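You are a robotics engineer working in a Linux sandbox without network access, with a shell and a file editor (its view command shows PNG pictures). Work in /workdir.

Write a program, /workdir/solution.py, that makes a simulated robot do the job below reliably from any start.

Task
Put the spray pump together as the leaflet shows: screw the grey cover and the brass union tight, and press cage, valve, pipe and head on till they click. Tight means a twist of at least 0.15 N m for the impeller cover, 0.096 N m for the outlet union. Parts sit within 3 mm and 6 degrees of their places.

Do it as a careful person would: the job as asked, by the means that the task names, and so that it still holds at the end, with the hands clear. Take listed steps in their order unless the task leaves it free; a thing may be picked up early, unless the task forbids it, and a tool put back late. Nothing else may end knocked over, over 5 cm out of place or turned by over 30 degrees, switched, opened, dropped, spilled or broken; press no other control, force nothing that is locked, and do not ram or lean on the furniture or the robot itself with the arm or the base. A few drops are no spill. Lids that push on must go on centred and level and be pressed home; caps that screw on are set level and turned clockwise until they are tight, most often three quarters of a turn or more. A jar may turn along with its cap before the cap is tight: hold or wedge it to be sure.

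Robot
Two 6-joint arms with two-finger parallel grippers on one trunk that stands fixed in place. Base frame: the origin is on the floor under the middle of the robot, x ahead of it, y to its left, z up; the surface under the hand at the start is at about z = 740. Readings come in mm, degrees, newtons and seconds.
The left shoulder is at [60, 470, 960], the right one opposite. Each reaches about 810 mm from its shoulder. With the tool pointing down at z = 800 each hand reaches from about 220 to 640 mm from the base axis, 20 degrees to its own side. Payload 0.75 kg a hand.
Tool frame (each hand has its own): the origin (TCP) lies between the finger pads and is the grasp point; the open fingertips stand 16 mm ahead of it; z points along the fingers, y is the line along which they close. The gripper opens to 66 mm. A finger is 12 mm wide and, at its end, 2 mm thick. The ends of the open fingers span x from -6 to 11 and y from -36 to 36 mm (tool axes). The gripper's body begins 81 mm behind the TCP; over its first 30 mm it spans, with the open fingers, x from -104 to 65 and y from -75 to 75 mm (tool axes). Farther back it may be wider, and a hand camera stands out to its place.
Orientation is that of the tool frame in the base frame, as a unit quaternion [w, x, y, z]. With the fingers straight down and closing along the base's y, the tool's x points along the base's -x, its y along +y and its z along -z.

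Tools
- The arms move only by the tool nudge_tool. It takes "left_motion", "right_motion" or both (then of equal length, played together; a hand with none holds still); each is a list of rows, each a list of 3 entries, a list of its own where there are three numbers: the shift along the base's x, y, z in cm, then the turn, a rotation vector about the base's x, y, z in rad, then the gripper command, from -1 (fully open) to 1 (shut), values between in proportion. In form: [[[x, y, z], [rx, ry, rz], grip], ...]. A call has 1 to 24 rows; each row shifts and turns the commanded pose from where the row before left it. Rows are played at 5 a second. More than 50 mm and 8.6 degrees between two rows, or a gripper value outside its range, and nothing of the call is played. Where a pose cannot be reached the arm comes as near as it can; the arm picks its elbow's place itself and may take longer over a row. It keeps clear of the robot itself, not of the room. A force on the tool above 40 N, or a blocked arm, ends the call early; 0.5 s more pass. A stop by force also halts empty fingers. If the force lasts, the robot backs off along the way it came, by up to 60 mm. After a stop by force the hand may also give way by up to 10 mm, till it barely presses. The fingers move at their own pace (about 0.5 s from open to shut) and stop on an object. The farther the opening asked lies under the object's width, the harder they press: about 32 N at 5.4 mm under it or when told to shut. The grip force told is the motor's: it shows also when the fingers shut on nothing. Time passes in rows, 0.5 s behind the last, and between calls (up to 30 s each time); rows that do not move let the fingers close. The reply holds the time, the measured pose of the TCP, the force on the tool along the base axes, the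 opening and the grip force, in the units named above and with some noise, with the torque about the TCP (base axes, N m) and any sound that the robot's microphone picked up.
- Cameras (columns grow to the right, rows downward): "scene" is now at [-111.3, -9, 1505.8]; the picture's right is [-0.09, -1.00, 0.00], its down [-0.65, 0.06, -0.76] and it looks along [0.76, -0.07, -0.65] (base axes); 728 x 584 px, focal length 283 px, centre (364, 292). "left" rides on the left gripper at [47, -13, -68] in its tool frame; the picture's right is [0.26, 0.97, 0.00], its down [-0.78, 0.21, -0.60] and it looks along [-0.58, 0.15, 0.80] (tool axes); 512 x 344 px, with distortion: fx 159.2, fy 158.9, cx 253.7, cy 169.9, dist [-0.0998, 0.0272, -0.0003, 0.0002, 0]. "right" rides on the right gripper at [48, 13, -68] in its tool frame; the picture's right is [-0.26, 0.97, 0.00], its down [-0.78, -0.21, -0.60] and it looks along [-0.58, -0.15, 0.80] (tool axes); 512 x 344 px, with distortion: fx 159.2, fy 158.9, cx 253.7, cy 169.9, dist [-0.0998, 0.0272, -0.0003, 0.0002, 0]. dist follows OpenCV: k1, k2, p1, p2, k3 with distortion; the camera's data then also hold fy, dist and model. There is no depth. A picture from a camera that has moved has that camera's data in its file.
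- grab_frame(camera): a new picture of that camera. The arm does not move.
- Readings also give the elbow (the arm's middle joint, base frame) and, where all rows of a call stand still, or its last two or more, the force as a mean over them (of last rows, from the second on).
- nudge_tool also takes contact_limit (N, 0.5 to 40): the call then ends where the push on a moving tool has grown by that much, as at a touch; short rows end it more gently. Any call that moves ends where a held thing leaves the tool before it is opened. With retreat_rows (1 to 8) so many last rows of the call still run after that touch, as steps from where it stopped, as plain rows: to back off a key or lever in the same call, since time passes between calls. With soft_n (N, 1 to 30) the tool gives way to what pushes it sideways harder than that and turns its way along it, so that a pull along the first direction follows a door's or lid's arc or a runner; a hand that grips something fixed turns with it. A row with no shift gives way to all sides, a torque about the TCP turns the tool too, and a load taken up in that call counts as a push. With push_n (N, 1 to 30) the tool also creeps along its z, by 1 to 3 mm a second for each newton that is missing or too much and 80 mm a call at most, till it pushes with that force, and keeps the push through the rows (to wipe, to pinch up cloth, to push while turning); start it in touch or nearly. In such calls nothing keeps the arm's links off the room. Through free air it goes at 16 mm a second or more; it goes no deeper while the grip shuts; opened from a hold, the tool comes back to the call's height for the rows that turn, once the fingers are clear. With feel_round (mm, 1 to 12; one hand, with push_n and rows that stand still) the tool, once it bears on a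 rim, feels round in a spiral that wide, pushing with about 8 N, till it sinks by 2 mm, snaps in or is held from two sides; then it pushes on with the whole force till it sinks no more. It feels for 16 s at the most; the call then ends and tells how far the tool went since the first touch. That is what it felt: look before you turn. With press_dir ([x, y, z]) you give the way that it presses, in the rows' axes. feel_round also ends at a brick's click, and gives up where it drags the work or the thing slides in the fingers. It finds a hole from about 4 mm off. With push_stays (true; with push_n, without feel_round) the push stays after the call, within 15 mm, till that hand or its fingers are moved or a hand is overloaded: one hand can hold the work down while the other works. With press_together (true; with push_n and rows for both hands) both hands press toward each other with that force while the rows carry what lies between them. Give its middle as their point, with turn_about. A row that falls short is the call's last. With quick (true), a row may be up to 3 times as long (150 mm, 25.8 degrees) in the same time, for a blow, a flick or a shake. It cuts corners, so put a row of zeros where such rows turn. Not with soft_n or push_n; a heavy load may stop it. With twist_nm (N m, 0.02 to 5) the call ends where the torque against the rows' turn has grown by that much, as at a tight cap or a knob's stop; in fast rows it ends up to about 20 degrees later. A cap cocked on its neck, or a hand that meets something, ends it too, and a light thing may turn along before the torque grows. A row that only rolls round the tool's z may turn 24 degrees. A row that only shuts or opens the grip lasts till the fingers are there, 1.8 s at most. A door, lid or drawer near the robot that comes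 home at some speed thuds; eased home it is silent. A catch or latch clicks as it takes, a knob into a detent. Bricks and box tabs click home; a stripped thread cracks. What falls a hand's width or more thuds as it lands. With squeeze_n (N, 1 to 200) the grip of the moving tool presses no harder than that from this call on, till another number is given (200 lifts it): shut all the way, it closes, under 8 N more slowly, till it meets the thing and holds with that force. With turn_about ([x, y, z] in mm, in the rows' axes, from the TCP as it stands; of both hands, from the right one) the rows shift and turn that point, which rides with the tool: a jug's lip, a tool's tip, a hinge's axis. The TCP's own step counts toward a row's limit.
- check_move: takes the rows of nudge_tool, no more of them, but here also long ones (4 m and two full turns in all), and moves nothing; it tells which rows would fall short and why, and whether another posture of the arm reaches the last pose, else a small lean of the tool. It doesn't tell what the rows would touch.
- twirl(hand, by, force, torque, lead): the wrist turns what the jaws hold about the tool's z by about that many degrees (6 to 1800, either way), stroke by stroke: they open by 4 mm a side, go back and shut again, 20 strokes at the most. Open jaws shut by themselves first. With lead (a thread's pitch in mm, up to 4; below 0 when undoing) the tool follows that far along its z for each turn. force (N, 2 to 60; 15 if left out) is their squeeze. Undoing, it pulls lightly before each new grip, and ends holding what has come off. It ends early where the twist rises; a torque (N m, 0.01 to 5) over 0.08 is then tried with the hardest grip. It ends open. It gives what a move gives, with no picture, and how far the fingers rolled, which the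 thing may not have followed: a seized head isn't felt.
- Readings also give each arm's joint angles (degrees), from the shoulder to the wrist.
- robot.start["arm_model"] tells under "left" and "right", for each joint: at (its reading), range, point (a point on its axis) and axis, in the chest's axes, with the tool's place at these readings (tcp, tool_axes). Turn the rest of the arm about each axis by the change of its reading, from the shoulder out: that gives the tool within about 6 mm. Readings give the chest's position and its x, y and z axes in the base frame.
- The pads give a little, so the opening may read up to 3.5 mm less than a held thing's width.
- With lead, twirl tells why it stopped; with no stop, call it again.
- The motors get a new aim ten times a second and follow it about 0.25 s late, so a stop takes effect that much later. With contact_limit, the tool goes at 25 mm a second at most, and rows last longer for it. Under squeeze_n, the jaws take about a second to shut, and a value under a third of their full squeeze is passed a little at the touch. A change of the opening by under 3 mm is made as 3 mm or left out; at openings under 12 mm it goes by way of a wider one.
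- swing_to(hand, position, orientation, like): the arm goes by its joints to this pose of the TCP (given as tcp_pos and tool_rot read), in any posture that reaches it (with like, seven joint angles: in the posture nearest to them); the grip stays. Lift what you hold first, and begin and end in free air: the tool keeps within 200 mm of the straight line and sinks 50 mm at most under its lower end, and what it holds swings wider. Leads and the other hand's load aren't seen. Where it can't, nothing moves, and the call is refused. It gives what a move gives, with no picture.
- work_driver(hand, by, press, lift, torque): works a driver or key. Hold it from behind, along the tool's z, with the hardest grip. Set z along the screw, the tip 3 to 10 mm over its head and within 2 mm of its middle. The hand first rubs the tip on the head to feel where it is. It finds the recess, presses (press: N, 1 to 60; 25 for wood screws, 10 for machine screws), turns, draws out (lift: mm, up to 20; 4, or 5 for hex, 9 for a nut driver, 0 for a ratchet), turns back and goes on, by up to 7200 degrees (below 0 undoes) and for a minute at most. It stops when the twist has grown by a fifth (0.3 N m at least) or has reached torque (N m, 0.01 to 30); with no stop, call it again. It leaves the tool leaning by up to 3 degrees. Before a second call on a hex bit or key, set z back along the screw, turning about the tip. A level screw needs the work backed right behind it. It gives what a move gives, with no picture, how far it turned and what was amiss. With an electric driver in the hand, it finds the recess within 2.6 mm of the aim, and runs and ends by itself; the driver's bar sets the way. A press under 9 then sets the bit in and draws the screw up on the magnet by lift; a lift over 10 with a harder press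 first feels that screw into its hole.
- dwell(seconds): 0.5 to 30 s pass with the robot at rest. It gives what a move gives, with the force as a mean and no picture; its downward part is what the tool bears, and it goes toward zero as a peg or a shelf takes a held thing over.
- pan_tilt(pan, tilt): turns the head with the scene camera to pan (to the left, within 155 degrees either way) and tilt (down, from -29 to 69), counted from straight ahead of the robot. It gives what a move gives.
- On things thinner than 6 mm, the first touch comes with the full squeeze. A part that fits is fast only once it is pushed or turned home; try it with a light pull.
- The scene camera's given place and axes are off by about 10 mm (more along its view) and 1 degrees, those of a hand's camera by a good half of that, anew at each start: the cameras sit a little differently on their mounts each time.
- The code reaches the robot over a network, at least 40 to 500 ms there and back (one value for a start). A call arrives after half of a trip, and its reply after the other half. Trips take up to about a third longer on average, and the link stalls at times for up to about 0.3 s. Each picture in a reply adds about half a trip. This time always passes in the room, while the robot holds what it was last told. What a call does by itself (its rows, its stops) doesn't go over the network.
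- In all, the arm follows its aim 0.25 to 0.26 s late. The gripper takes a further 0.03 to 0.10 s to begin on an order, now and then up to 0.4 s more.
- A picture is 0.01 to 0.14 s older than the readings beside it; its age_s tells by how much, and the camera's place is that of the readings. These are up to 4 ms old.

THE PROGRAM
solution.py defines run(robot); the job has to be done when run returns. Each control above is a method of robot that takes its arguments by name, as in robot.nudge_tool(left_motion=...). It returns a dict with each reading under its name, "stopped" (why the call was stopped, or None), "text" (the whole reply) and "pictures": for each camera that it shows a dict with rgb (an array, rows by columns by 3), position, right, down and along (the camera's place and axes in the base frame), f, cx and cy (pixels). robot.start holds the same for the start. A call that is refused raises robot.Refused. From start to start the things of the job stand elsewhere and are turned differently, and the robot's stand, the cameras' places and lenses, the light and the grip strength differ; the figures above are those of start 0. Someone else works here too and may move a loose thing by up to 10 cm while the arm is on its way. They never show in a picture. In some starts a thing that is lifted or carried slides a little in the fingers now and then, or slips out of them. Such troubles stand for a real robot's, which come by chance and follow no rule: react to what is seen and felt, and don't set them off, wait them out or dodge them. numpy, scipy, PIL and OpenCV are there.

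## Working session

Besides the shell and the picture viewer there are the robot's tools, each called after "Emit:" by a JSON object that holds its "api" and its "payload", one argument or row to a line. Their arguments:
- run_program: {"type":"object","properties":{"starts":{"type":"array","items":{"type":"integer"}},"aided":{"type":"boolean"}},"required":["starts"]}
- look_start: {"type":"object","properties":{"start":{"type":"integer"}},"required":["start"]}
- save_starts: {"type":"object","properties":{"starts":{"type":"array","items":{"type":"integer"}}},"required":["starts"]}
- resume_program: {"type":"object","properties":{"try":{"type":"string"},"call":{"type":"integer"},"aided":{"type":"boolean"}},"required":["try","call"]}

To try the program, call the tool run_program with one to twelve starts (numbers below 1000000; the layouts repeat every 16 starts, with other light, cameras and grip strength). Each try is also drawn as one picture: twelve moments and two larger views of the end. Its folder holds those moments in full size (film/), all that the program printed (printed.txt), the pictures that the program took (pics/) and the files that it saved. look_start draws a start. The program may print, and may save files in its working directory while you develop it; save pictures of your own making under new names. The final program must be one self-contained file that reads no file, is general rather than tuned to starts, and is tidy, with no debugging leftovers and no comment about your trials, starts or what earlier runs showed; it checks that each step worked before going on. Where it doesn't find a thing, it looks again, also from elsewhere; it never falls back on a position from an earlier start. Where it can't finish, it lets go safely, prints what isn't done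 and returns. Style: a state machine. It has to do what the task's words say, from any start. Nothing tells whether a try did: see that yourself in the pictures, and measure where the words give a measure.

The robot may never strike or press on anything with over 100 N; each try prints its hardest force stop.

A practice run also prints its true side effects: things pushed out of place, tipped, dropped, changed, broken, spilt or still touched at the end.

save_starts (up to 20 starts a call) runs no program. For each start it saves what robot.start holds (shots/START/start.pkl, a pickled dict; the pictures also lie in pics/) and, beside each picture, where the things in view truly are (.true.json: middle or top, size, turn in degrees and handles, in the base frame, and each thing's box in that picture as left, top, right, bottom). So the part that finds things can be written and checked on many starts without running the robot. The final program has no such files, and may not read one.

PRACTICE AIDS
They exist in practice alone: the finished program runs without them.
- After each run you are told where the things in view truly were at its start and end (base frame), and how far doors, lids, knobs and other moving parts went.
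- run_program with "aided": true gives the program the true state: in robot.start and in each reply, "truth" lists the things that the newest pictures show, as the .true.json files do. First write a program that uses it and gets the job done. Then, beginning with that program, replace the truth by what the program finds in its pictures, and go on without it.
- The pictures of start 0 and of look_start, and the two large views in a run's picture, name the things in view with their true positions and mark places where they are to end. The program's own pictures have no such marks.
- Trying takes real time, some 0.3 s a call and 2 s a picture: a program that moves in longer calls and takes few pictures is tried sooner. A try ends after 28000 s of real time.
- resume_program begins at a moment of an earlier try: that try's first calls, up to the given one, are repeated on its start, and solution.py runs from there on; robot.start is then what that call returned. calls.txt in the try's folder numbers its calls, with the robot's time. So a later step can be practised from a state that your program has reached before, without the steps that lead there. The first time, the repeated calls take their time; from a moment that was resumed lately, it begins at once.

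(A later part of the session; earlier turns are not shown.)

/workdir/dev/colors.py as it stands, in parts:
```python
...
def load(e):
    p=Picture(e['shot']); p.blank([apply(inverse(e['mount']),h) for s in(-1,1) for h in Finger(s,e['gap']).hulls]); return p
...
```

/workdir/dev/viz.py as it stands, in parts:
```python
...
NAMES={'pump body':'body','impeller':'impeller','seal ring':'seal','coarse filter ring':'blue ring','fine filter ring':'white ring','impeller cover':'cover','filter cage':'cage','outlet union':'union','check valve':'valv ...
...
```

```bash
cd /workdir; cat dev/exp.py dev/build.py dev/evalspot.py dev/show.py dev/viz.py dev/mont.py; cat solution.py
```

```text
import sys,pickle,os,re,copy; sys.path.insert(0,'/workdir/dev')
from viz import *
import sol
class Count:
    "robot proxy that counts calls and keeps truth"
    def __init__(s,robot): s.r=robot; s.n=0; s.start=robot.start; s.Refused=robot.Refused; s.tr={}; s.last=None; s.eat(robot.start)
    def eat(s,r):
        for t in r.get('truth',[]) or []:
            if t['name'] in NAMES: s.tr[NAMES[t['name']]]=t
    def __getattr__(s,k):
        def f(**kw):
            s.n+=1; r=getattr(s.r,k)(**kw); s.eat(r); s.last=r; return r
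        return f
def relink(H,rb):
    H.robot=H.world.robot=rb
    for a in H.world.arms: a.robot=rb
class X:
    def __init__(s,robot,ck=None,cls=Hands):
        s.rb=Count(robot); s.log=[]
        if ck:
            s.H,s.rb.n,tr,s.extra_state=pickle.load(open(ck,'rb')); s.rb.tr={**tr,**s.rb.tr}; relink(s.H,s.rb)
            for a in s.H.world.arms:
                if not hasattr(a,'command'): a.relax()
        else: s.H=cls(s.rb); s.extra_state={}
        s.W=s.H.world; s.L,s.R=s.W.arms; s.P=s.W.parts; x=s
        snap0,meas0=World.snap,World.measure
        def snap(W,arm,blank=True):
            p=snap0(W,arm,blank); r=x.rb.last
            x.log.append(dict(n=x.rb.n,shot=r['pictures'][arm.side],truth=r.get('truth'),side=arm.side,gap=arm.gap,mount=arm.mount.copy(),q=arm.q,cam=arm.camera,fits={},parts={q.name:q.pose for q in W.known()})); return p
        def measure(W,arm,pic,part,*a,**k):
            f,J=meas0(W,arm,pic,part,*a,**k); x.log[-1]['fits'][part.name]=(f.pose,f.agreement,f.size,f.surprise); return f,J
        World.snap,World.measure=snap,measure
        play0=Arm.play; s.trace=[]
        def play(a,aims,**k):
            e=dict(side=a.side,who=sys._getframe(1).f_code.co_name+'<'+sys._getframe(2).f_code.co_name,c0=a.command.copy(),q0=a.q_read.copy(),droop=a.droop.copy(),t0=a.readings['time'],cmds=[q-a.offset+a.droop for q in aims],p0=a.pose)
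            r=play0(a,aims,**k); e.update(n=x.rb.n,q1=a.q_read.copy(),t1=a.readings['time'],p1=a.pose,F=np.array(a.read('wrist_force')),M=np.array(a.read('moment')),stop=r,goal=sys._getframe(1).f_locals.get('T')); x.trace.append(e); return r
        Arm.play=play
    def done(s): pickle.dump(s.log,open('log.pkl','wb')); pickle.dump(s.trace,open('trace.pkl','wb'))
    def save(s,name):
        s.R.take(s.rb.dwell(seconds=.5)); s.L.take(s.rb.last)
        relink(s.H,None); s.R.readings.pop('pictures',None); pickle.dump((s.H,s.rb.n,s.rb.tr,s.extra_state),open(f'ck_{name}.pkl','wb')); relink(s.H,s.rb); print('CHECKPOINT',name,s.rb.n)
    def seed(s,*names):
        "stand-in for detection"
        s.rb.grab_frame(camera='scene')
        for n in names or s.rb.tr:
            t=s.rb.tr[n]; T=tpose(t); s.W.put(s.P[n],T,doubt([5,5,.5 if t['tilt']==0 else 2],[.3,.3,3] if t['tilt']==0 else 8,T[:3,:3].T))
    def rel(s,n,x=None):
        "true and believed centre of a part relative to the body's axis point"
        b=s.rb.tr['body']; t=s.rb.tr[n]; x=(OUTLET if n in('union','valve','pipe','head') else NECK) if x is None else x
        o=np.r_[b['centre'][:2],740]+rot_z(b['yaw'])[:,0]*x
        return '%s true%s tilt %s yaw %s est%s %.0f'%(n,np.array(t['centre'])-o-[0,0,TH[n]/2],t['tilt'],t['yaw'],s.P[n].point(TH[n]/2)-s.P['body'].point(0,x)-[0,0,TH[n]/2],s.P[n].tilt)
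    def fits(s): return ' '.join('%s %.2f/%.0f/%.1f'%(n[:4],*f[1:]) for n,f in s.log[-1]['fits'].items() if f[2]>0)
    def text(s):
        return ' | '.join(l for l in s.R.readings['text'].split('\n') if not re.match(r'(left|right)[_ ]|time|chest|head pan|truth',l))
    def st(s,a,tag,*more):
        print('[%d]'%s.rb.n,tag,'tcp',a.pose[:3,3],'F',np.array(a.read('wrist_force')),'Mz',a.read('moment')[2],'gap',a.gap,s.text(),*more,flush=True)
    def raw(s,a,rows,**kw):
        g=1-2*a.opening/66; a.take(s.rb.nudge_tool(**{a.side+'_motion':[[list(np.array(r[0])/10),list(np.radians(r[1])),g] for r in rows]},**kw)); a.lead=np.zeros(6)
    def pick(s,a,n,slants=range(-50,51,10),extra=20,lift=30):
        p=s.P[n]; op=min(66,GRIPS[n].width+extra); G=s.H.plan.grasps(a,p,op,slants); c,T=G[0]
        s.H.take(a,p,T,op); s.st(a,'took '+n,'cost %.1f'%c,'slant %.0f'%angle_between(-T[:3,2],p.axis),'pad in part',apply(inverse(p.local),PAD),s.fits())
        ok=s.H.lift(a,lift); print('   lifted',ok,s.rb.tr[n]['centre'],s.rb.tr[n]['tilt'],'gap',a.gap,'pad in part',apply(inverse(p.local),PAD),'axis',p.local[:3,2]*57,s.fits())
    def hover(s,a,n,z,zend,clear=6,within=.8):
        "brings the held part's foot to height z over its axis"
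        p=s.P[n]; b=s.P['body']; x=OUTLET if n in('union','valve','pipe','head') else NECK; H=s.H
        c,T=H.plan.placings(a,p.local,b.point(zend,x),a.gap+8,H.plan.obstacles(a))[0]; s.Rp=T[:3,:3]
        s.goal=lambda h: H.holding_at(a,s.Rp,b.point(h,x))
        H.travel(a,s.goal(z+25)); s.W.loosen(p,.5,1.5); H.look(a,p,b); a.line(s.goal(z+clear+3),step=6)
        ok=H.steer(a,lambda:s.goal(z+clear),within,p,b); print('[%d] hover'%s.rb.n,ok,s.rel(n),s.fits())
    def movebody(s):
        R,H,b=s.R,s.H,s.P['body']; s.pick(R,'body',lift=50)
        for k in range(2):
            want=wrap(-90-heading_of(b.pose[:3,0]))
            opts=[]
            for d in range(-180,181,10):
                T=pose(rot_z(-90+d),np.array([285,22,740])-rot_z(-90+d)[:,0]*NECK)@inverse(b.local); opts.append((H.plan.strain(R,T)+abs(d)/4,d,T))
            c,d,T=min(opts,key=lambda o:o[0]); H.travel(R,shifted(T,[0,0,45])); R.line(shifted(T,[0,0,5]),step=5)
            H.approach(R,shifted(T,[0,0,-1]),push=20); H.release(R,66); L=b.pose
            s.W.put(b,pose(rot_z(heading_of(L[:3,0])),[*L[:2,3],740]),doubt([5,5,.3],[.2,.2,6])); R.line(shifted(R.pose,[0,0,40]),step=10); H.look(R,b)
            print('body',d,b.pose[:3,3],heading_of(b.pose[:3,0]),s.rb.tr['body']['centre'],s.rb.tr['body']['yaw'],s.fits())
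            if abs(d)<=20: break
            s.pick(R,'body',lift=40)
    def view(s,a,p,dist,head,pitch,roll=0):
        "camera looks at p with it in the upper half of the picture"
        R=tool_axes(head,pitch,roll); d=R@unit([-.25,0,1]); s.H.travel(a,pose(R,p-d*dist-R@a.mount[:3,3]))
    def begin(s):
        H=s.H
        for a in s.W.arms:
            a.relax(); H.park(a); ok=[s.W.see_fingers(a)]; a.open_to(42,rows=3); ok.append(s.W.see_fingers(a)); a.opening=66; print(ok)
        s.seed()
        for a,p in ((s.R,[550,-190,750]),(s.L,[550,150,750])):
            for dh,pitch,roll in ((0,35,0),(25,25,50),(-20,30,-60)):
                s.view(a,np.array(p),260,a.bearing(p)+dh,pitch,roll); print(len(H.look(a)),end=' ')
            H.park(a)
    def yaws(s,n): b=s.rb.tr['body']; t=s.rb.tr[n]; return 'rel %.0f z %.0f tilt %d body %s %.0f'%(wrap(t['yaw']-b['yaw']),t['foot_top_z'][0]-740,t['tilt'],b['centre'][:2],b['yaw'])
    def relay(s,a,n,spot=(400,-250)):
        "lays a lying part down nearer, with a handy heading"
        H,p=s.H,s.P[n]; s.pick(a,n,slants=[-90,90,-100,100,-110,110],extra=16,lift=40)
        opts=[]
        for h in (100,110,120,130,290,300,310):
            R=a.pose[:3,:3]; ax=R@p.local[:3,2]; R=rot_z(h-heading_of(ax))@R; ax=R@p.local[:3,2]; R=turn_onto(ax,unit(ax*[1,1,0]))@R
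            T=pose(R,np.array([*spot,740])-R@apply(p.local,[0,0,p.height/2])); T[2,3]+=740-apply(T@p.local,p.rims)[:,2].min()
            opts.append((H.plan.strain(a,T),h,T))
        c,h,T=min(opts,key=lambda o:o[0]); H.travel(a,shifted(T,[0,0,35])); a.line(shifted(T,[0,0,8]),step=6); H.look(a,p); print(s.rb.tr[n]['centre'],p.middle)
        t=H.approach(a,shifted(T,[0,0,0]),step=3); H.look(a,p); s.st(a,'laid',t,c,h,s.rb.tr[n]['centre'],p.middle)
        H.release(a,a.gap+16); a.line(shifted(a.pose,[0,0,35]),step=8); H.look(a,p); t=s.rb.tr[n]; print('   lies',t['centre'],t['tilt'],t['yaw'],p.middle,p.tilt,heading_of(p.axis),s.fits())
import glob,sys
s=''.join(open(f).read() for f in sorted(glob.glob('/workdir/src/*.py')))
open('/workdir/dev/sol.py','w').write(s.rstrip()+'\n')
if len(sys.argv)>1: open('/workdir/solution.py','w').write(s.rstrip()+'\n')
from colors import *
import time
def err(n,T,t):
    c=apply(T,[0,0,TH[n]/2]); tilt=angle_between(T[:3,2],UP); d=norm((c-t['centre'])[:2])
    if n=='body': a=abs(wrap(heading_of(T[:3,0])-t['yaw']))
    elif 40<t['tilt']<140: a=angle_between(T[:3,2],tpose(t)[:3,2])
    else: a=abs(tilt-t['tilt'])
    return d,a
if __name__=='__main__':
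  for r in sys.argv[1:]:
    L=pickle.load(open('/workdir/runs/045_start%s/log.pkl'%r,'rb')); prev=None; out=[]; t0=time.time()
    for e in L:
        n=e.get('target')
        if not n: continue
        p=load(e); p.balance(e['cam']); part=Part(n,None)
        if prev is None or prev[0]!=n: 
            taken=[]
            for o,f in e['fits'].items():
                if o!=n and f[1]>.55 and f[2]>20: q=Part(o,None); q.local=e['cam']@f[0]; taken.append(q)
            prev=(n,spot(p,e['cam'],part,taken)[:8]); continue
        G=prev[1]; t=[t for t in e['truth'] if NAMES.get(t['name'])==n]; t=t[0] if t else e['truths'][n]
        G2=sorted([(g.merit+h.merit,g.merit,h.merit,*err(n,h.pose,t)) for g in G for h in [judge(p,e['cam'],part,g.pose,resting_doubt(part,g.pose,3,4))]],reverse=True)
        if not G2: out.append(n[:4]+' NONE'); continue
        b=G2[0]; wrong=[g for g in G2 if g[3]>18 or g[4]>25]
        out.append('%s %.2f %.2f e%.0f/%.0f%s w%.1f'%(n[:4],*b[1:],' BAD' if b[3]>18 or b[4]>12 else '',wrong[0][0] if wrong else 0))
    print(r,'%.0fs'%(time.time()-t0),' | '.join(out),flush=True)
from viz import *
import pickle,glob
run=glob.glob('/workdir/runs/%03d_*'%int(sys.argv[1].split(':')[0])+(sys.argv[1].split(':')[1] if ':' in sys.argv[1] else ''))[0]; L=pickle.load(open(run+'/log.pkl','rb')); ims=[]
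half=int(sys.argv[3]) if len(sys.argv)>3 else 100; plain=len(sys.argv)>4
for n in eval(sys.argv[2]):
    e=[e for e in L if e['n']<=n][-1]; p=Picture(e['shot']); Wc=inverse(e['mount']); p.blank([apply(Wc,h) for s in(-1,1) for h in Finger(s,e['gap']).hulls])
    M={k:inverse(e['cam'])@T for k,T in e['parts'].items()}; M.update({k:f[0] for k,f in e['fits'].items()})
    c=p.pixels(apply(Wc,[3,0,35])).astype(int); box=(max(0,c[0]-half),max(0,c[1]-half),c[0]+half,c[1]+half)
    if plain: p.free[:]=1
    im=overlay(p,[] if plain else [(SHAPES[k],M[k],[(SHAPES[o],M[o]) for o in M if o!=k]) for k in e['fits']],max(1,round(200/half)),box,.6); cv2.putText(im,str(e['n']),(3,14),0,.5,(0,255,255),1); ims.append(im)
mont(ims,min(4,len(ims)),'/workdir/pics/m.png')
import sys; sys.path.insert(0,'/workdir/dev')
from sol import *
from mont import mont
NAMES={'pump body':'body','impeller':'impeller','seal ring':'seal','coarse filter ring':'blue ring','fine filter ring':'white ring','impeller cover':'cover','filter cage':'cage','outlet union':'union','check valve':'valve','riser pipe':'pipe','spray head':'head'}
TH={'body':63,'impeller':50,'seal':3.5,'blue ring':14,'white ring':12,'cover':40,'cage':32,'union':34,'valve':40,'pipe':68,'head':30}
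np.set_printoptions(precision=1,suppress=True,linewidth=200)
def tpose(t):
    "pose from truth (lying heading = yaw-90; small tilts have unknown direction)"
    n=NAMES[t['name']]; c=np.array(t['centre'],float)
    if t['tilt']<40: R=rot_z(t['yaw'] if n=='body' else 0); 
    else: R=rot_z(t['yaw']-90)@rot_y(t['tilt'])
    if t['tilt']==0: return pose(R,[*c[:2],t['foot_top_z'][0]])
    return pose(R,c-R[:,2]*TH[n]/2)
def overlay(pic,items,scale=2,box=None,gamma=.7):
    "items: (solids,M,others)"
    im=(255*(pic.rgb[:,:,::-1].clip(0,255)/255.)**gamma).astype(np.uint8); im[pic.free<.5]=im[pic.free<.5]*.75+[50,0,0]
    x0,y0,x1,y1=box or (0,0,512,344); im=cv2.resize(im[y0:y1,x0:x1],None,fx=scale,fy=scale,interpolation=cv2.INTER_CUBIC)
    for so,M,ot in items:
        _,px,_,_,w=pic.outline(so,M,ot)
        for u,k in zip(px,w): cv2.circle(im,tuple(np.round(((u-[x0,y0]+.5)*scale-.5)*8).astype(int)),8,(0,255,0) if k>.9 else (255,0,255),-1,cv2.LINE_AA,3)
    return im
import sys, cv2, numpy as np
def mont(ims,cols,out,scale=1.0,gamma=1.0):
    ims=[cv2.resize(i,None,fx=scale,fy=scale,interpolation=cv2.INTER_CUBIC) if scale!=1 else i for i in ims]
    h=max(i.shape[0] for i in ims); w=max(i.shape[1] for i in ims); rows=-(-len(ims)//cols)
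    M=np.zeros((rows*h,cols*w,3),np.uint8)
    for k,i in enumerate(ims): M[(k//cols)*h:(k//cols)*h+i.shape[0],(k%cols)*w:(k%cols)*w+i.shape[1]]=i
    if gamma!=1: M=(255*(M/255.)**gamma).astype(np.uint8)
    cv2.imwrite(out,M)
if __name__=='__main__':
    cols,scale,gamma=int(sys.argv[1]),float(sys.argv[2]),float(sys.argv[3])
    ims=[]
    for f in sys.argv[4:]:
        i=cv2.imread(f); cv2.putText(i,f.split('/')[-1][:-4],(3,12),0,0.4,(0,255,255),1); ims.append(i)
    mont(ims,cols,'/workdir/pics/m.png',scale,gamma)
import sys; sys.path.insert(0,'/workdir/dev')
from exp import *
import io,contextlib
def run(robot):
    x=X(robot); R,L,H,P=x.R,x.L,x.H,x.P
    try:
        with contextlib.redirect_stdout(io.StringIO()): x.begin()
        for a,names in ((R,('body','union','valve','pipe','head')),(L,('impeller','seal','cover','cage','white ring','blue ring'))):
            for n in names:
                p=P[n]
                if p.local is None: x.seed(n)
                for T in H.plan.views(a,p.middle,165,2): H.travel(a,T); H.look(a,p); x.log[-1]['target']=n
            H.park(a)
    finally:
        for e in x.log: e['final']={q.name:q.pose for q in x.W.known()}; e['truths']=x.rb.tr
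        x.done()
```

View /workdir/start0/pics/000_scene.png

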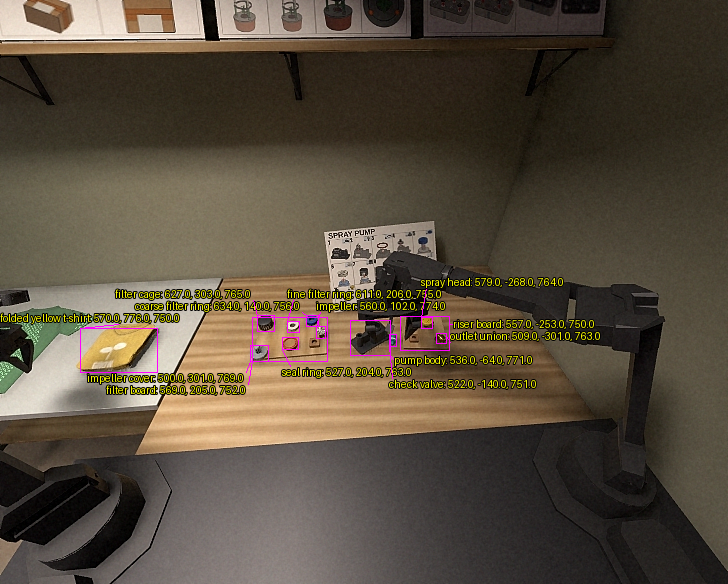

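```bash
cd /workdir/dev; cat > lay.py <<'E'
from viz import *
import json,glob
def truth(s):
    out={}
    for f in glob.glob('/workdir/shots/%d/**/*.true.json'%s,recursive=True):
        d=json.load(open(f)); d=d if isinstance(d,list) else d.get('things',d)
        for t in d: out[t['name']]=t
    return out
if __name__=='__main__':
  for s in range(16):
    t=truth(s); 
    print(s,' '.join('%s %d,%d%s'%(NAMES.get(k,k[:6])[:4],*v['centre'][:2],('/t%d/y%d'%(v['tilt'],v['yaw']) if v['tilt']>3 or k in('pump body','filter board','riser board') else '')) for k,v in sorted(t.items(),key=lambda kv:kv[0]) if k in NAMES or 'board' in k))
  t=truth(0); print([k for k in t]); print(t['filter board'],t['riser board'],[v for k,v in t.items() if 'leaf' in k])
E
python3 lay.py
```

```text
0 valv 522,-140/t90/y80 blue 634,140 filt 569,205/t0/y-88 cage 627,303 whit 611,206 impe 560,102 cove 500,301 unio 509,-301/t80/y124 body 536,-64/t0/y121 rise 557,-253/t0/y-96 pipe 598,-219 seal 527,204 head 579,-268
1 valv 510,-345/t90/y-75 blue 650,70/t18/y165 cage 625,272 whit 634,195 impe 515,83 cove 540,310 unio 535,-162/t100/y172 body 547,-74/t0/y-175 pipe 597,-211 seal 523,199 head 562,-307
2 valv 492,-316/t90/y-91 blue 590,167 filt 559,186/t0/y-90 cage 583,266 whit 462,111/t17/y84 impe 450,46/t75/y-44 cove 466,287/t16/y172 unio 502,-256/t90/y-158 body 534,-98/t0/y-13 rise 555,-255/t0/y-87 pipe 591,-215 seal 517,186 head 591,-319
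3 valv 498,-337/t83/y158 blue 592,68 cage 596,285 whit 579,202 impe 481,110 cove 517,269 unio 547,-190/t90/y162 body 593,-45/t0/y16 rise 559,-249/t0/y-90 pipe 597,-211 seal 517,186 head 557,-314
4 valv 412,-280/t90/y-8 blue 590,112 filt 557,196/t0/y-96 cage 642,265 whit 582,199 impe 507,121 cove 531,312 unio 549,-229/t90/y88 body 550,-69/t0/y30 rise 552,-232/t0/y-89 pipe 590,-194 seal 515,201 head 622,-296
5 valv 564,-266/t90/y-54 blue 592,169 filt 559,186/t0/y-90 cage 614,287 whit 475,100 impe 546,102 cove 517,269 unio 642,-219/t90/y-144 body 601,-80/t0/y-21 rise 556,-260/t0/y-87 pipe 592,-220 seal 517,186 head 572,-318
6 valv 552,-263/t90/y13 blue 573,91 filt 559,186/t0/y-90 cage 601,269 whit 622,160 impe 465,91 cove 517,269 unio 568,-203/t90/y-3 body 525,-106/t0/y170 rise 563,-250/t0/y-93 pipe 603,-214 seal 517,186 head 720,-198/t180/y107
7 valv 509,-246/t90/y44 blue 639,80 cage 625,290 whit 600,178 impe 485,84 cove 508,258 unio 499,-187/t90/y-162 body 509,-32/t0/y136 pipe 607,-217 seal 516,181 head 570,-268
8 valv 536,-143/t90/y-105 blue 639,135 filt 557,199/t0/y-87 cage 630,295 whit 629,207 impe 486,113 cove 528,302 unio 498,-261/t90/y96 body 594,-25/t0/y-9 rise 559,-249/t0/y-90 pipe 597,-211 seal 515,197 head 567,-306
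9 valv 615,-303/t90/y-3 blue 637,111/t20/y-110 filt 553,191/t0/y-96 cage 637,315/t13/y-110 whit 576,187 impe 503,116 cove 479,281 unio 502,-252/t90/y-136 body 525,-53/t0/y122 rise 559,-261/t0/y-106 pipe 606,-234 seal 511,195 head 561,-302
10 valv 494,-331/t90/y-38 blue 607,134 filt 576,226/t0/y-80 cage 603,315 whit 626,246 impe 529,112 cove 489,297 unio 508,-173/t90/y70 body 538,-60/t0/y-37 rise 565,-260/t0/y-87 pipe 601,-220 seal 534,219 head 580,-312
11 valv 633,-317/t115/y3 blue 631,65 filt 551,179/t0/y-87 cage 587,290 whit 630,198 impe 546,79 cove 505,260 unio 608,-240/t90/y-89 body 587,-41/t0/y-39 rise 556,-241/t0/y-78 pipe 585,-196 seal 509,177 head 486,-166
12 valv 552,-189/t90/y-120 blue 625,163 filt 559,186/t0/y-90 cage 573,277 whit 653,267/t19/y-89 impe 557,130 cove 466,280/t19/y-116 unio 420,-415/t90/y-130 body 509,-56/t0/y177 rise 559,-249/t0/y-90 pipe 597,-211 seal 517,186 head 538,-314
13 valv 472,-400/t90/y93 blue 603,27 filt 547,132/t0/y-92 cage 608,262/t16/y158 whit 637,111/t23/y89 impe 503,54 cove 472,245/t17/y17 unio 551,-312/t90/y155 body 574,-93/t0/y66 rise 556,-300/t0/y-92 pipe 596,-263 seal 505,133 head 642,-381
14 valv 544,-302/t90/y98 blue 636,88 filt 557,188/t0/y-87 cage 645,295/t15/y-111 whit 596,208 impe 550,103 cove 475,259 unio 550,-264/t90/y5 body 599,-57/t0/y37 rise 551,-256/t0/y-91 pipe 590,-219 seal 515,186 head 603,-278
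15 valv 468,-244/t83/y90 blue 622,155 cage 605,304 whit 465,90/t19/y20 impe 553,112 cove 497,320/t15/y-139 unio 553,-210/t90/y165 body 559,-48/t0/y131 pipe 591,-211 seal 517,186 head 506,-289
['pump body', 'impeller', 'seal ring', 'coarse filter ring', 'fine filter ring', 'impeller cover', 'filter cage', 'outlet union', 'check valve', 'riser pipe', 'spray head', 'folded yellow t-shirt', 'riser board', 'filter board']
{'name': 'filter board', 'centre': [569.0, 205.0, 752.0], 'size': [240.0, 170.0, 24.0], 'yaw': -88.0, 'tilt': 0, 'foot_top_z': [740.0, 763.0], 'box': [-117, 113, 39, 143]} {'name': 'riser board', 'centre': [557.0, -253.0, 750.0], 'size': [150.0, 150.0, 20.0], 'yaw': -96.0, 'tilt': 0, 'foot_top_z': [740.0, 760.0]} []
```

```bash
cd /workdir; ls runs | tail -30 | tr '\n' ' '; ls runs/044_start3 runs/045_start16; tail -3 runs/045_start16/calls.txt | cut -c1-300; ls -la --time-style=full-iso runs/045_start*/log.pkl | awk '{print $7,$9}'; nproc; free -g | head -2; df -h /workdir | tail -1
```

```text
023_start3 024_start3 025_start3 026_start3 027_start3 028_start3 029_start3 030_start3 031_start3 032_start3 033_start3 034_start3 035_start3 036_start3 037_start3 038_start3 039_start3 040_start3 041_start3 042_start3 043_start3 044_start3 045_start16 045_start17 045_start18 045_start22 045_start25 045_start27 045_start29 045_start31 runs/044_start3:
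calls.txt
ck_headhover.pkl
ck_headin.pkl
ck_pipehover.pkl
ck_pipein.pkl
ck_valvein.pkl
film
film.png
log.pkl
pics
printed.txt
solution.py
trace.pkl

runs/045_start16:
calls.txt
film
film.png
log.pkl
pics
printed.txt
solution.py
trace.pkl
72 165.2 s nudge_tool
73 165.7 s grab_frame
74 170.8 s nudge_tool
14:05:44.377066638 runs/045_start16/log.pkl
14:05:26.569065887 runs/045_start17/log.pkl
14:05:22.273065705 runs/045_start18/log.pkl
14:05:29.561066013 runs/045_start22/log.pkl
14:05:20.481065630 runs/045_start25/log.pkl
14:05:19.065065570 runs/045_start27/log.pkl
14:05:24.205065787 runs/045_start29/log.pkl
14:05:39.557066434 runs/045_start31/log.pkl
2
               total        used        free      shared  buff/cache   available
Mem:               3           0           3           0           0           3
/dev/vda        252G  2.6G   79G   4% /
```

```bash
cd /workdir; cat runs/044_start3/solution.py; echo ------; cat runs/041_start3/solution.py; echo -----; cut -c1-260 runs/044_start3/printed.txt | head -60; ls runs/045_start16/pics | head -4; cat runs/045_start16/pics/*_left.json | head -c 600
```

```text
import sys; sys.path.insert(0,'/workdir/dev')
from exp import *
def run(robot):
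    x=X(robot,'/workdir/runs/042_start3/ck_valveon.pkl'); R,L,H,P=x.R,x.L,x.H,x.P; b=P['body']
    def home(n):
        p=P[n]
        for f in (6,10,14,18,22,26,30,34,37):
            R.press(f,p.point(10)); txt=x.text(); F=R.read('wrist_force'); H.look(R,p,b); print(f,F,txt,x.rel(n)[len(n):])
            if 'snap' in txt: break
        R.press(0,p.point(10)); print(R.read('wrist_force'))
        H.release(R,min(66,R.gap+14),b); R.line(shifted(R.pose,40*unit(UP-R.pose[:3,2])),step=6); H.look(R,p,b); print(x.rel(n),x.fits(),x.yaws(n)); x.save(n+'in')
    try:
        home('valve')
        for n,z0,z1 in (('pipe',110,97),('head',166,153)):
            x.pick(R,n,slants=[-10,0,10],extra=16,lift=40); x.hover(R,n,z0,z1,clear=4); x.save(n+'hover')
            t=H.approach(R,x.goal(z1),step=3); H.look(R,P[n],b); print('on',t,x.rel(n)); home(n)
    finally: x.done()
------
import sys; sys.path.insert(0,'/workdir/dev')
from exp import *
def run(robot):
    x=X(robot,'/workdir/runs/040_start3/ck_unionin.pkl'); R,L,H,P=x.R,x.L,x.H,x.P; b=P['body']; p=P['union']
    def s(tag): x.W.snap(R); print(x.rb.n,tag,R.pose[:3,3],np.array(R.read('wrist_force')),R.read('moment')[2],R.gap,R.q[5].round(),x.yaws('union'),x.text())
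    try:
        x.W.put(p,pose(p=[OUTLET,0,53]),doubt([.3,.3,1],1),b)
        q=R.solve(pose(tool_axes(R.bearing(p.middle)),p.point(13)+[0,0,16+40])); q[5]=-160; R.opening=34; H.travel(R,R.forward(q)); H.look(R,p,b)
        Rr=R.forward(q)[:3,:3]; g=lambda h=0: pose(Rr,p.point(13+h)+[0,0,16]); R.line(g(22),step=6); H.steer(R,lambda:g(22),1,p,b); H.approach(R,g()); x.save('uniongrip')
        for k in range(5):
            if k: R.roll(-160-R.q[5])
            Rr=R.pose[:3,:3]; Rr=turn_onto(Rr[:,2],-UP)@Rr
            ok=H.steer(R,g,1,p,b); R.open_to(0,rows=2,squeeze_n=200); R.press(8,p.middle); s('pressed')
            st=R.roll(320,16,twist_nm=.1); s('rolled')
            if st: break
            R.press(0,p.middle); R.open_to(33); x.W.loosen(b,[2,2,0],[0,0,2]); x.W.loosen(p,[0,0,2],0)
        R.press(12,p.middle)
        for k in range(5): R.roll(4,2); s('tight')
        R.press(0,p.middle); R.open_to(33); R.line(shifted(R.pose,[0,0,40]),step=8); H.look(R,b,p); print(x.rel('union'),x.fits()); x.save('uniontight')
    finally: x.done()
-----
6 [1.8, 1.4, 5.3]   true[ 0.7 -0.1 77. ] tilt 2 yaw -118.0 est[ 0.6 -0.9 77.7] 0
10 [-0.9, -1.0, 7.9]   true[ 0.7 -0.1 75. ] tilt 1 yaw -118.0 est[ 0.3 -0.5 75.5] 1
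14 [2.1, 1.2, 13.4]   true[ 0.7 -0.1 74. ] tilt 1 yaw -118.0 est[ 0.3 -0.6 74.7] 1
18 [0.2, -0.5, 18.6]   true[ 0.7 -0.1 74. ] tilt 1 yaw -118.0 est[ 0.5 -0.6 73.9] 1
22 [1.8, 2.4, 20.5]   true[ 0.7 -0.1 73. ] tilt 1 yaw -118.0 est[ 0.4 -0.6 73.6] 1
26 [-0.8, 0.1, 23.0] heard: snap  true[-0.3 -0.1 69. ] tilt 0 yaw -118.0 est[ 0.1 -0.3 69.2] 1
[-2.0, -1.9, -2.0]
valve true[ 0.7  0.9 69. ] tilt 0 yaw -118.0 est[ 2.1 -1.1 72.4] 1 valv 0.72/82/1.3 body 0.86/110/1.4 unio 0.68/28/0.3 cage 0.84/66/0.7 cove 0.70/20/0.1 rel -35 z 69 tilt 0 body [292.0, 0.0] -83
CHECKPOINT valvein 820
[844] took pipe tcp [ 599.6 -211.2  805.2] F [3.1 0.9 2.5] Mz 0.0 gap 15.6  cost 5.0 slant 10 pad in part [ 0.5  0.4 44. ] pipe 0.79/60/0.4
   lifted True [599.0, -210.0, 823.0] 1 gap 15.6 pad in part [ 0.6  0.4 43.7] axis [ -9.1   1.2 -56.2] pipe 0.83/60/0.5
[850] hover True pipe true[  0.7   0.9 114. ] tilt 1 yaw -60.0 est[ -0.5   0.6 112.8] 1 pipe 0.85/60/0.4 body 0.73/117/0.5 valv 0.53/55/1.1 unio 0.61/27/0.1 cage 0.93/37/0.3 cove 0.64/31/0.2 seal 0.74/18/0.1
CHECKPOINT pipehover 851
on False pipe true[ 0.7 -0.1 99. ] tilt 1 yaw -60.0 est[-0.4  0.2 97.6] 1
6 [1.3, 1.7, 8.1]   true[ 0.7  0.9 98. ] tilt 1 yaw -60.0 est[-0.5  0.2 97.1] 1
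10 [-0.5, 1.4, 10.6]   true[ 0.7  0.9 98. ] tilt 0 yaw -60.0 est[-0.2  0.9 96.7] 0
14 [1.3, 0.6, 14.0]   true[ 0.7  0.9 98. ] tilt 0 yaw -60.0 est[-0.3  1.  96.6] 0
18 [1.0, 0.1, 17.7]   true[ 0.7  0.9 98. ] tilt 0 yaw -60.0 est[-0.3  1.  96.6] 0
22 [1.3, 1.7, 19.8] heard: snap  true[ 0.7  0.9 97. ] tilt 0 yaw -60.0 est[ 0.1  0.3 95.7] 0
[-3.6, -5.6, -2.2]
pipe true[-0.   0.8 97. ] tilt 0 yaw -59.0 est[-0.2  0.2 96. ] 1 pipe 0.91/76/0.5 body 0.76/117/1.5 valv 0.64/53/0.7 unio 0.65/27/0.3 cage 0.75/57/0.8 cove 0.75/37/0.1 seal 0.70/17/0.3 rel 23 z 97 tilt 0 body [293.0, 0.0] -82
CHECKPOINT pipein 876
[898] took head tcp [ 561.9 -314.7  785.1] F [0.4 1.2 1.5] Mz -0.01 gap 36.4  cost 0.0 slant 1 pad in part [ 1.   0.3 24.4] head 0.82/38/0.6
   lifted True [556.0, -314.0, 802.0] 0 gap 36.4 pad in part [ 1.   0.3 24.4] axis [  0.4  -0.8 -57. ] head 0.78/38/0.2
[919] hover False head true[  2.    3.8 169. ] tilt 2 yaw 110.0 est[  1.2   3.7 167.8] 2 head 0.92/38/0.1 body 0.80/117/1.4 pipe 0.64/48/0.7 valv 0.68/48/0.5 cage 0.82/27/0.1 unio 0.72/25/0.2 cove 0.48/23/0.2 seal 0.64/17/0.1
CHECKPOINT headhover 920
on False head true[  1.    2.8 163. ] tilt 1 yaw 110.0 est[  0.8   2.5 161.8] 2
6 [-1.8, -1.2, 2.4]   true[  1.    1.8 163. ] tilt 1 yaw 110.0 est[  0.7   2.3 161.7] 2
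10 [1.0, 0.6, 9.5]   true[ -0.    0.8 161. ] tilt 1 yaw 110.0 est[ -0.2   0.8 160.1] 2
14 [0.7, 2.4, 13.5]   true[ -1.   -0.2 159. ] tilt 0 yaw 110.0 est[ -0.7   0.2 157.6] 2
18 [0.5, -0.1, 16.2]   true[ -0.    0.8 158. ] tilt 1 yaw 110.0 est[ -0.4   0.5 156.8] 2
22 [1.3, 1.7, 21.4]   true[ -0.    0.8 158. ] tilt 1 yaw 110.0 est[  0.    0.5 156. ] 2
26 [0.7, -1.6, 21.5] heard: snap  true[ -0.   -0.2 154. ] tilt 1 yaw 110.0 est[ -0.3   0.1 151.8] 2
[-2.1, -2.2, 1.4]
head true[ -0.    0.8 154. ] tilt 0 yaw 110.0 est[ -0.6   0.2 153.1] 1 head 0.82/51/0.4 body 0.83/109/0.7 pipe 0.54/13/0.5 valv 0.63/43/1.0 cage 0.91/33/0.4 unio 0.76/25/0.2 cove 0.48/18/0.1 seal 0.71/14/0.2 rel -168 z 153 tilt 0 body [293.0, 0.0] -82
CHECKPOINT headin 971
000_left.json
000_left.png
000_right.json
000_right.png
{"position": [363.0, 209.7, 1078.1], "right": [-0.2507, 0.9679, 0.018], "down": [0.7885, 0.1934, 0.5838], "along": [0.5615, 0.1605, -0.8117], "f": 159.2, "cx": 253.7, "cy": 169.9, "fy": 158.9, "dist": [-0.0998, 0.0272, -0.0003, 0.0002, 0], "model": "radial", "age_s": 0.054}{"position": [349.4, 401.8, 1016.1], "right": [0.001, 1.0, 0.0052], "down": [0.814, -0.0038, 0.581], "along": [0.581, 0.0037, -0.8139], "f": 159.2, "cx": 253.7, "cy": 169.9, "fy": 158.9, "dist": [-0.0998, 0.0272, -0.0003, 0.0002, 0], "model": "radial", "age_s": 0.041}{"position": [349.6, 402.1, 1016.0], "right": [0.0008, 1.0
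```

```bash
cd /workdir; python3 dev/mont.py 3 1 0.8 runs/045_start16/pics/0{13,15,17,20,22,24}_*.png 2>&1 | tail -1; ls runs/045_start16/pics/*.png | xargs -n1 basename | tr '\n' ' '
```

```text
AttributeError: 'NoneType' object has no attribute 'shape'
000_left.png 000_right.png 000_scene.png 003_left.png 006_left.png 010_right.png 012_right.png 013_scene.png 015_right.png 018_right.png 020_right.png 025_left.png 027_left.png 030_left.png 034_right.png 038_right.png 041_right.png 043_right.png 046_right.png 048_right.png 051_right.png 055_right.png 058_right.png 060_right.png 065_left.png 068_left.png 070_left.png 074_left.png 078_left.png 080_left.png 083_left.png 085_left.png 088_left.png 090_left.png 093_left.png 095_left.png 
```

```bash
cd /workdir; python3 dev/mont.py 3 1 0.8 runs/045_start16/pics/{015_right,018_right,034_right,025_left,027_left,065_left}.png; cat runs/045_start16/calls.txt | head -12; for r in 026 028 031 033 036 038 040 042; do echo "--- $r"; sed -n '3,$p' runs/${r}_start3/solution.py | cut -c1-330; done | head -150
```

```text
1 1.0 s swing_to
2 3.7 s nudge_tool
3 4.1 s grab_frame
4 6.2 s nudge_tool
5 6.8 s grab_frame
6 8.2 s swing_to
7 11.9 s nudge_tool
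8 12.3 s grab_frame
9 14.5 s nudge_tool
10 15.1 s grab_frame
11 15.8 s grab_frame
12 18.6 s nudge_tool
--- 026
def run(robot):
    x=X(robot,'/workdir/runs/025_start3/ck_imp.pkl'); R,L,H,P=x.R,x.L,x.H,x.P
    try:
        x.pick(L,'seal',lift=20)
        if x.rb.tr['seal']['centre'][2]<770: return
        x.hover(L,'seal',62,54)
        t=H.approach(L,x.goal(53),step=3); H.look(L,P['seal'],P['body']); x.st(L,'on',t,x.rel('seal'))
        H.release(L,62,P['body']); L.line(shifted(L.pose,[0,0,40]),step=6); H.look(L,P['seal']); print(x.rel('seal'),x.fits()); x.save('seal')
        x.pick(L,'cover'); x.hover(L,'cover',65,54,clear=4)
        t=H.approach(L,x.goal(50),step=3); H.look(L,P['cover'],P['body']); x.st(L,'on',t,x.rel('cover'),x.fits());  x.save('cover')
    finally: x.done()
--- 028
def run(robot):
    x=X(robot,'/workdir/runs/025_start3/ck_imp.pkl'); R,L,H,P=x.R,x.L,x.H,x.P; p=P['seal']
    try:
        for sq,h,roll,step in ((200,4.5,0,7),(15,4.5,0,7),(15,4.5,25,4),(8,4.5,25,4),(200,1.5,25,4),(15,1.5,25,4),(200,1.5,0,10)):
            GRIPS['seal']=Grip(0,h,51,sq)
            c,T=H.plan.grasps(L,p,66,[0])[0]; p0=p.pose; H.take(L,p,T,66); z=L.pose; t0=x.rb.tr['seal']; b0=x.rb.tr['white ring']['centre']
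            print(x.rb.n,(sq,h,roll,step),'tilt0',t0['tilt'],'gap',L.gap,L.read('grip_force'),apply(inverse(p.local),PAD),end=' -> ')
            L.line(shifted(z,[0,0,16])@pose(rot_z(roll)),step=step,turn=8); H.look(L,p); t=x.rb.tr['seal']
            print(L.pose[:3,3]-z[:3,3],L.gap,np.array(t['centre'])-t0['centre'],t['tilt'],'ring',np.array(x.rb.tr['white ring']['centre'])-b0)
            if t['centre'][2]>768:
                U=lambda h:H.holding_at(L,L.pose[:3,:3],p0[:3,3]+[0,0,h]); H.steer(L,lambda:U(7),.7,p); H.approach(L,U(0.5),step=3)
            H.release(L,66); L.line(shifted(z,[0,0,30])); x.W.put(p,p0,doubt([3,3,.5],.3)); H.look(L,p)
    finally: x.done()
--- 031
def run(robot):
    x=X(robot,'/workdir/runs/025_start3/ck_imp.pkl'); R,L,H,P=x.R,x.L,x.H,x.P; p=P['seal']
    try:
        for k in range(4):
            p0=p.pose; x.pick(L,'seal',lift=20); print(x.text())
            if x.rb.tr['seal']['centre'][2]>770: break
            H.release(L,66); x.W.put(p,p0,doubt([3,3,.5],.3))
        x.hover(L,'seal',62,56,clear=5); x.save('sealhover')
        t=H.approach(L,x.goal(56),step=3); H.look(L,P['seal'],P['body']); x.st(L,'on',t,x.rel('seal'))
        H.release(L,62,P['body']); L.line(shifted(L.pose,[0,0,40]),step=6); H.look(L,P['seal']); print(x.rel('seal'),x.fits()); x.save('seal')
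        x.pick(L,'cover'); x.hover(L,'cover',66,54,clear=3); x.save('coverhover')
        t=H.approach(L,x.goal(50),step=3); H.look(L,P['cover'],P['body']); x.st(L,'on',t,x.rel('cover'),x.fits());  x.save('cover')
    finally: x.done()
--- 033
def run(robot):
    x=X(robot,'/workdir/runs/031_start3/ck_cover.pkl'); R,L,H,P=x.R,x.L,x.H,x.P; p=P['cover']; b=P['body']
    try:
        H.release(L,30,b)
        for k in range(3):
            x.roll(L,-160-L.q[5],rest=1); Rr=L.pose[:3,:3]; Rr=turn_onto(Rr[:,2],-UP)@Rr
            ok=H.steer(L,lambda:pose(Rr,p.point(20)+[0,0,16]),.8,p,b); L.open_to(0,rows=2,squeeze_n=200); x.st(L,'grip',ok,x.yaws('cover'))
            if k==2: break
            x.roll(L,320,16,twist_nm=.15,push_n=12); x.W.snap(L); x.st(L,'rolled',L.q[5].round(),x.yaws('cover')); L.open_to(30); x.W.loosen(b,[2,2,0],[0,0,2]); x.W.loosen(p,[0,0,2],0)
        x.save('nearly')
        for k in range(16):
            x.roll(L,12,4,rest=2,push_n=15); x.W.snap(L); x.st(L,'r',L.q[5].round(),x.yaws('cover'))
            if abs(L.read('moment')[2])>.8: break
    finally: x.done()
--- 036
def run(robot):
    x=X(robot,'/workdir/runs/031_start3/ck_cover.pkl'); R,L,H,P=x.R,x.L,x.H,x.P; p=P['cover']; b=P['body']
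    def s(tag): x.W.snap(L); x.st(L,tag,L.q[5].round(),x.yaws('cover'))
    try:
        H.release(L,32,b)
        for k in range(4):
            L.roll(-160-L.q[5]); s('back'); Rr=L.pose[:3,:3]; Rr=turn_onto(Rr[:,2],-UP)@Rr
            ok=H.steer(L,lambda:pose(Rr,p.point(22)+[0,0,16]),1,p,b); L.open_to(0,rows=2,squeeze_n=200)
            st=L.roll(320,16,twist_nm=.09); s('rolled')
            if st: break
            L.open_to(32); x.W.loosen(b,[2,2,0],[0,0,2]); x.W.loosen(p,[0,0,2],0)
        x.save('nearly')
        L.press(18,p.middle); s('pressed')
        for k in range(14):
            L.roll(2,2,rest=2); x.W.snap(L); print(L.q[5].round(1),L.read('moment')[2],x.yaws('cover')[:8],x.rb.tr['body']['yaw'],x.text(),end='; ')
            if abs(L.read('moment')[2])>.9: break
        s('end')
    finally: x.done()
--- 038
def run(robot):
    x=X(robot,'/workdir/runs/031_start3/ck_cover.pkl'); R,L,H,P=x.R,x.L,x.H,x.P; p=P['cover']; b=P['body']
    def s(tag): x.W.snap(L); x.st(L,tag,L.q[5].round(),x.yaws('cover'))
    try:
        H.release(L,32,b)
        for k in range(4):
            L.roll(-160-L.q[5]); Rr=L.pose[:3,:3]; Rr=turn_onto(Rr[:,2],-UP)@Rr
            ok=H.steer(L,lambda:pose(Rr,p.point(22)+[0,0,16]),1,p,b); L.open_to(0,rows=2,squeeze_n=200); L.press(10,p.middle)
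            st=L.roll(320,16,twist_nm=.15); s('rolled')
            if st: break
            L.press(0,p.middle); L.open_to(32); x.W.loosen(b,[2,2,0],[0,0,2]); x.W.loosen(p,[0,0,2],0)
        L.press(15,p.middle); L.roll(12,2); s('tight'); L.press(0,p.middle); L.open_to(32); L.line(shifted(L.pose,[0,0,40]),step=8); H.look(L,b,p); print(x.rel('cover')); x.save('tight')
        for n,z0,z1 in (('blue ring',95,67),('white ring',95,80),('cage',95,70)):
            x.pick(L,n); x.hover(L,n,z0,z1,clear=4); x.save(n[:4]+'hover')
            t=H.approach(L,x.goal(z1-3),step=4); H.look(L,P[n],b); x.st(L,'on',t,x.rel(n),x.fits()); x.save(n[:4]+'on')
            if n=='cage':
                for f in (5,10,15,20,25): L.press(f,P[n].middle); H.look(L,P[n],b); x.st(L,'press %d'%f,x.rel(n))
                L.press(0,P[n].middle)
            H.release(L,min(66,L.gap+10),b); L.line(shifted(L.pose,[0,0,40]),step=6); H.look(L,P[n]); print(x.rel(n),x.fits())
        H.park(L); x.save('cage')
    finally: x.done()
--- 040
def run(robot):
    x=X(robot,'/workdir/runs/038_start3/ck_cage.pkl'); R,L,H,P=x.R,x.L,x.H,x.P; b=P['body']
    try:
        x.seed('body')
        n='union'; p=P[n]
        x.view(R,b.point(50,OUTLET),170,R.bearing(b.middle),20); H.look(R,b); print(x.fits())
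        x.relay(R,n); x.save('unionlaid')
        x.pick(R,n,slants=[-50],extra=16,lift=40); x.save('unionup')
        x.hover(R,n,56,48,clear=4); x.save('unionhover')
        t=H.approach(R,x.goal(44),step=3); H.look(R,p,b); x.st(R,'on',t,x.rel(n),x.fits()); x.save('unionon')
        H.release(R,R.gap+14,b); x.W.snap(R); print(x.rel(n))
        R.line(shifted(R.pose,40*unit(UP-R.pose[:3,2])),step=6); H.look(R,p,b); print(x.rel(n),x.fits()); x.save('unionin')
    finally: x.done()
--- 042
def run(robot):
    x=X(robot,'/workdir/runs/041_start3/ck_uniontight.pkl'); R,L,H,P=x.R,x.L,x.H,x.P; b=P['body']
    try:
        x.W.put(P['union'],pose(p=[OUTLET,0,46.5]),doubt([.3,.3,.5],.5),b)
        n='valve'; p=P[n]
        x.view(R,p.middle,150,R.bearing(p.middle),10); H.look(R,p); print(x.fits(),p.tilt,p.lowest,x.rb.tr[n])
        x.relay(R,n); x.save('valvelaid')
        x.pick(R,n,slants=[-50],extra=16,lift=40); x.save('valveup')
        x.hover(R,n,81,69,clear=4); x.save('valvehover')
        t=H.approach(R,x.goal(66),step=3); H.look(R,p,b); x.st(R,'on',t,x.rel(n),x.fits()); x.save('valveon')
        for f in (5,10,15,20,25,30): R.press(f,p.middle); txt=x.text(); H.look(R,p,b); print('press %d'%f,R.read('wrist_force'),txt,x.rel(n))
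        R.press(0,p.middle)
        H.release(R,R.gap+14,b); x.W.snap(R); print(x.rel(n))
        R.line(shifted(R.pose,40*unit(UP-R.pose[:3,2])),step=6); H.look(R,p,b); print(x.rel(n),x.fits()); x.save('valvein')
    finally: x.done()
```

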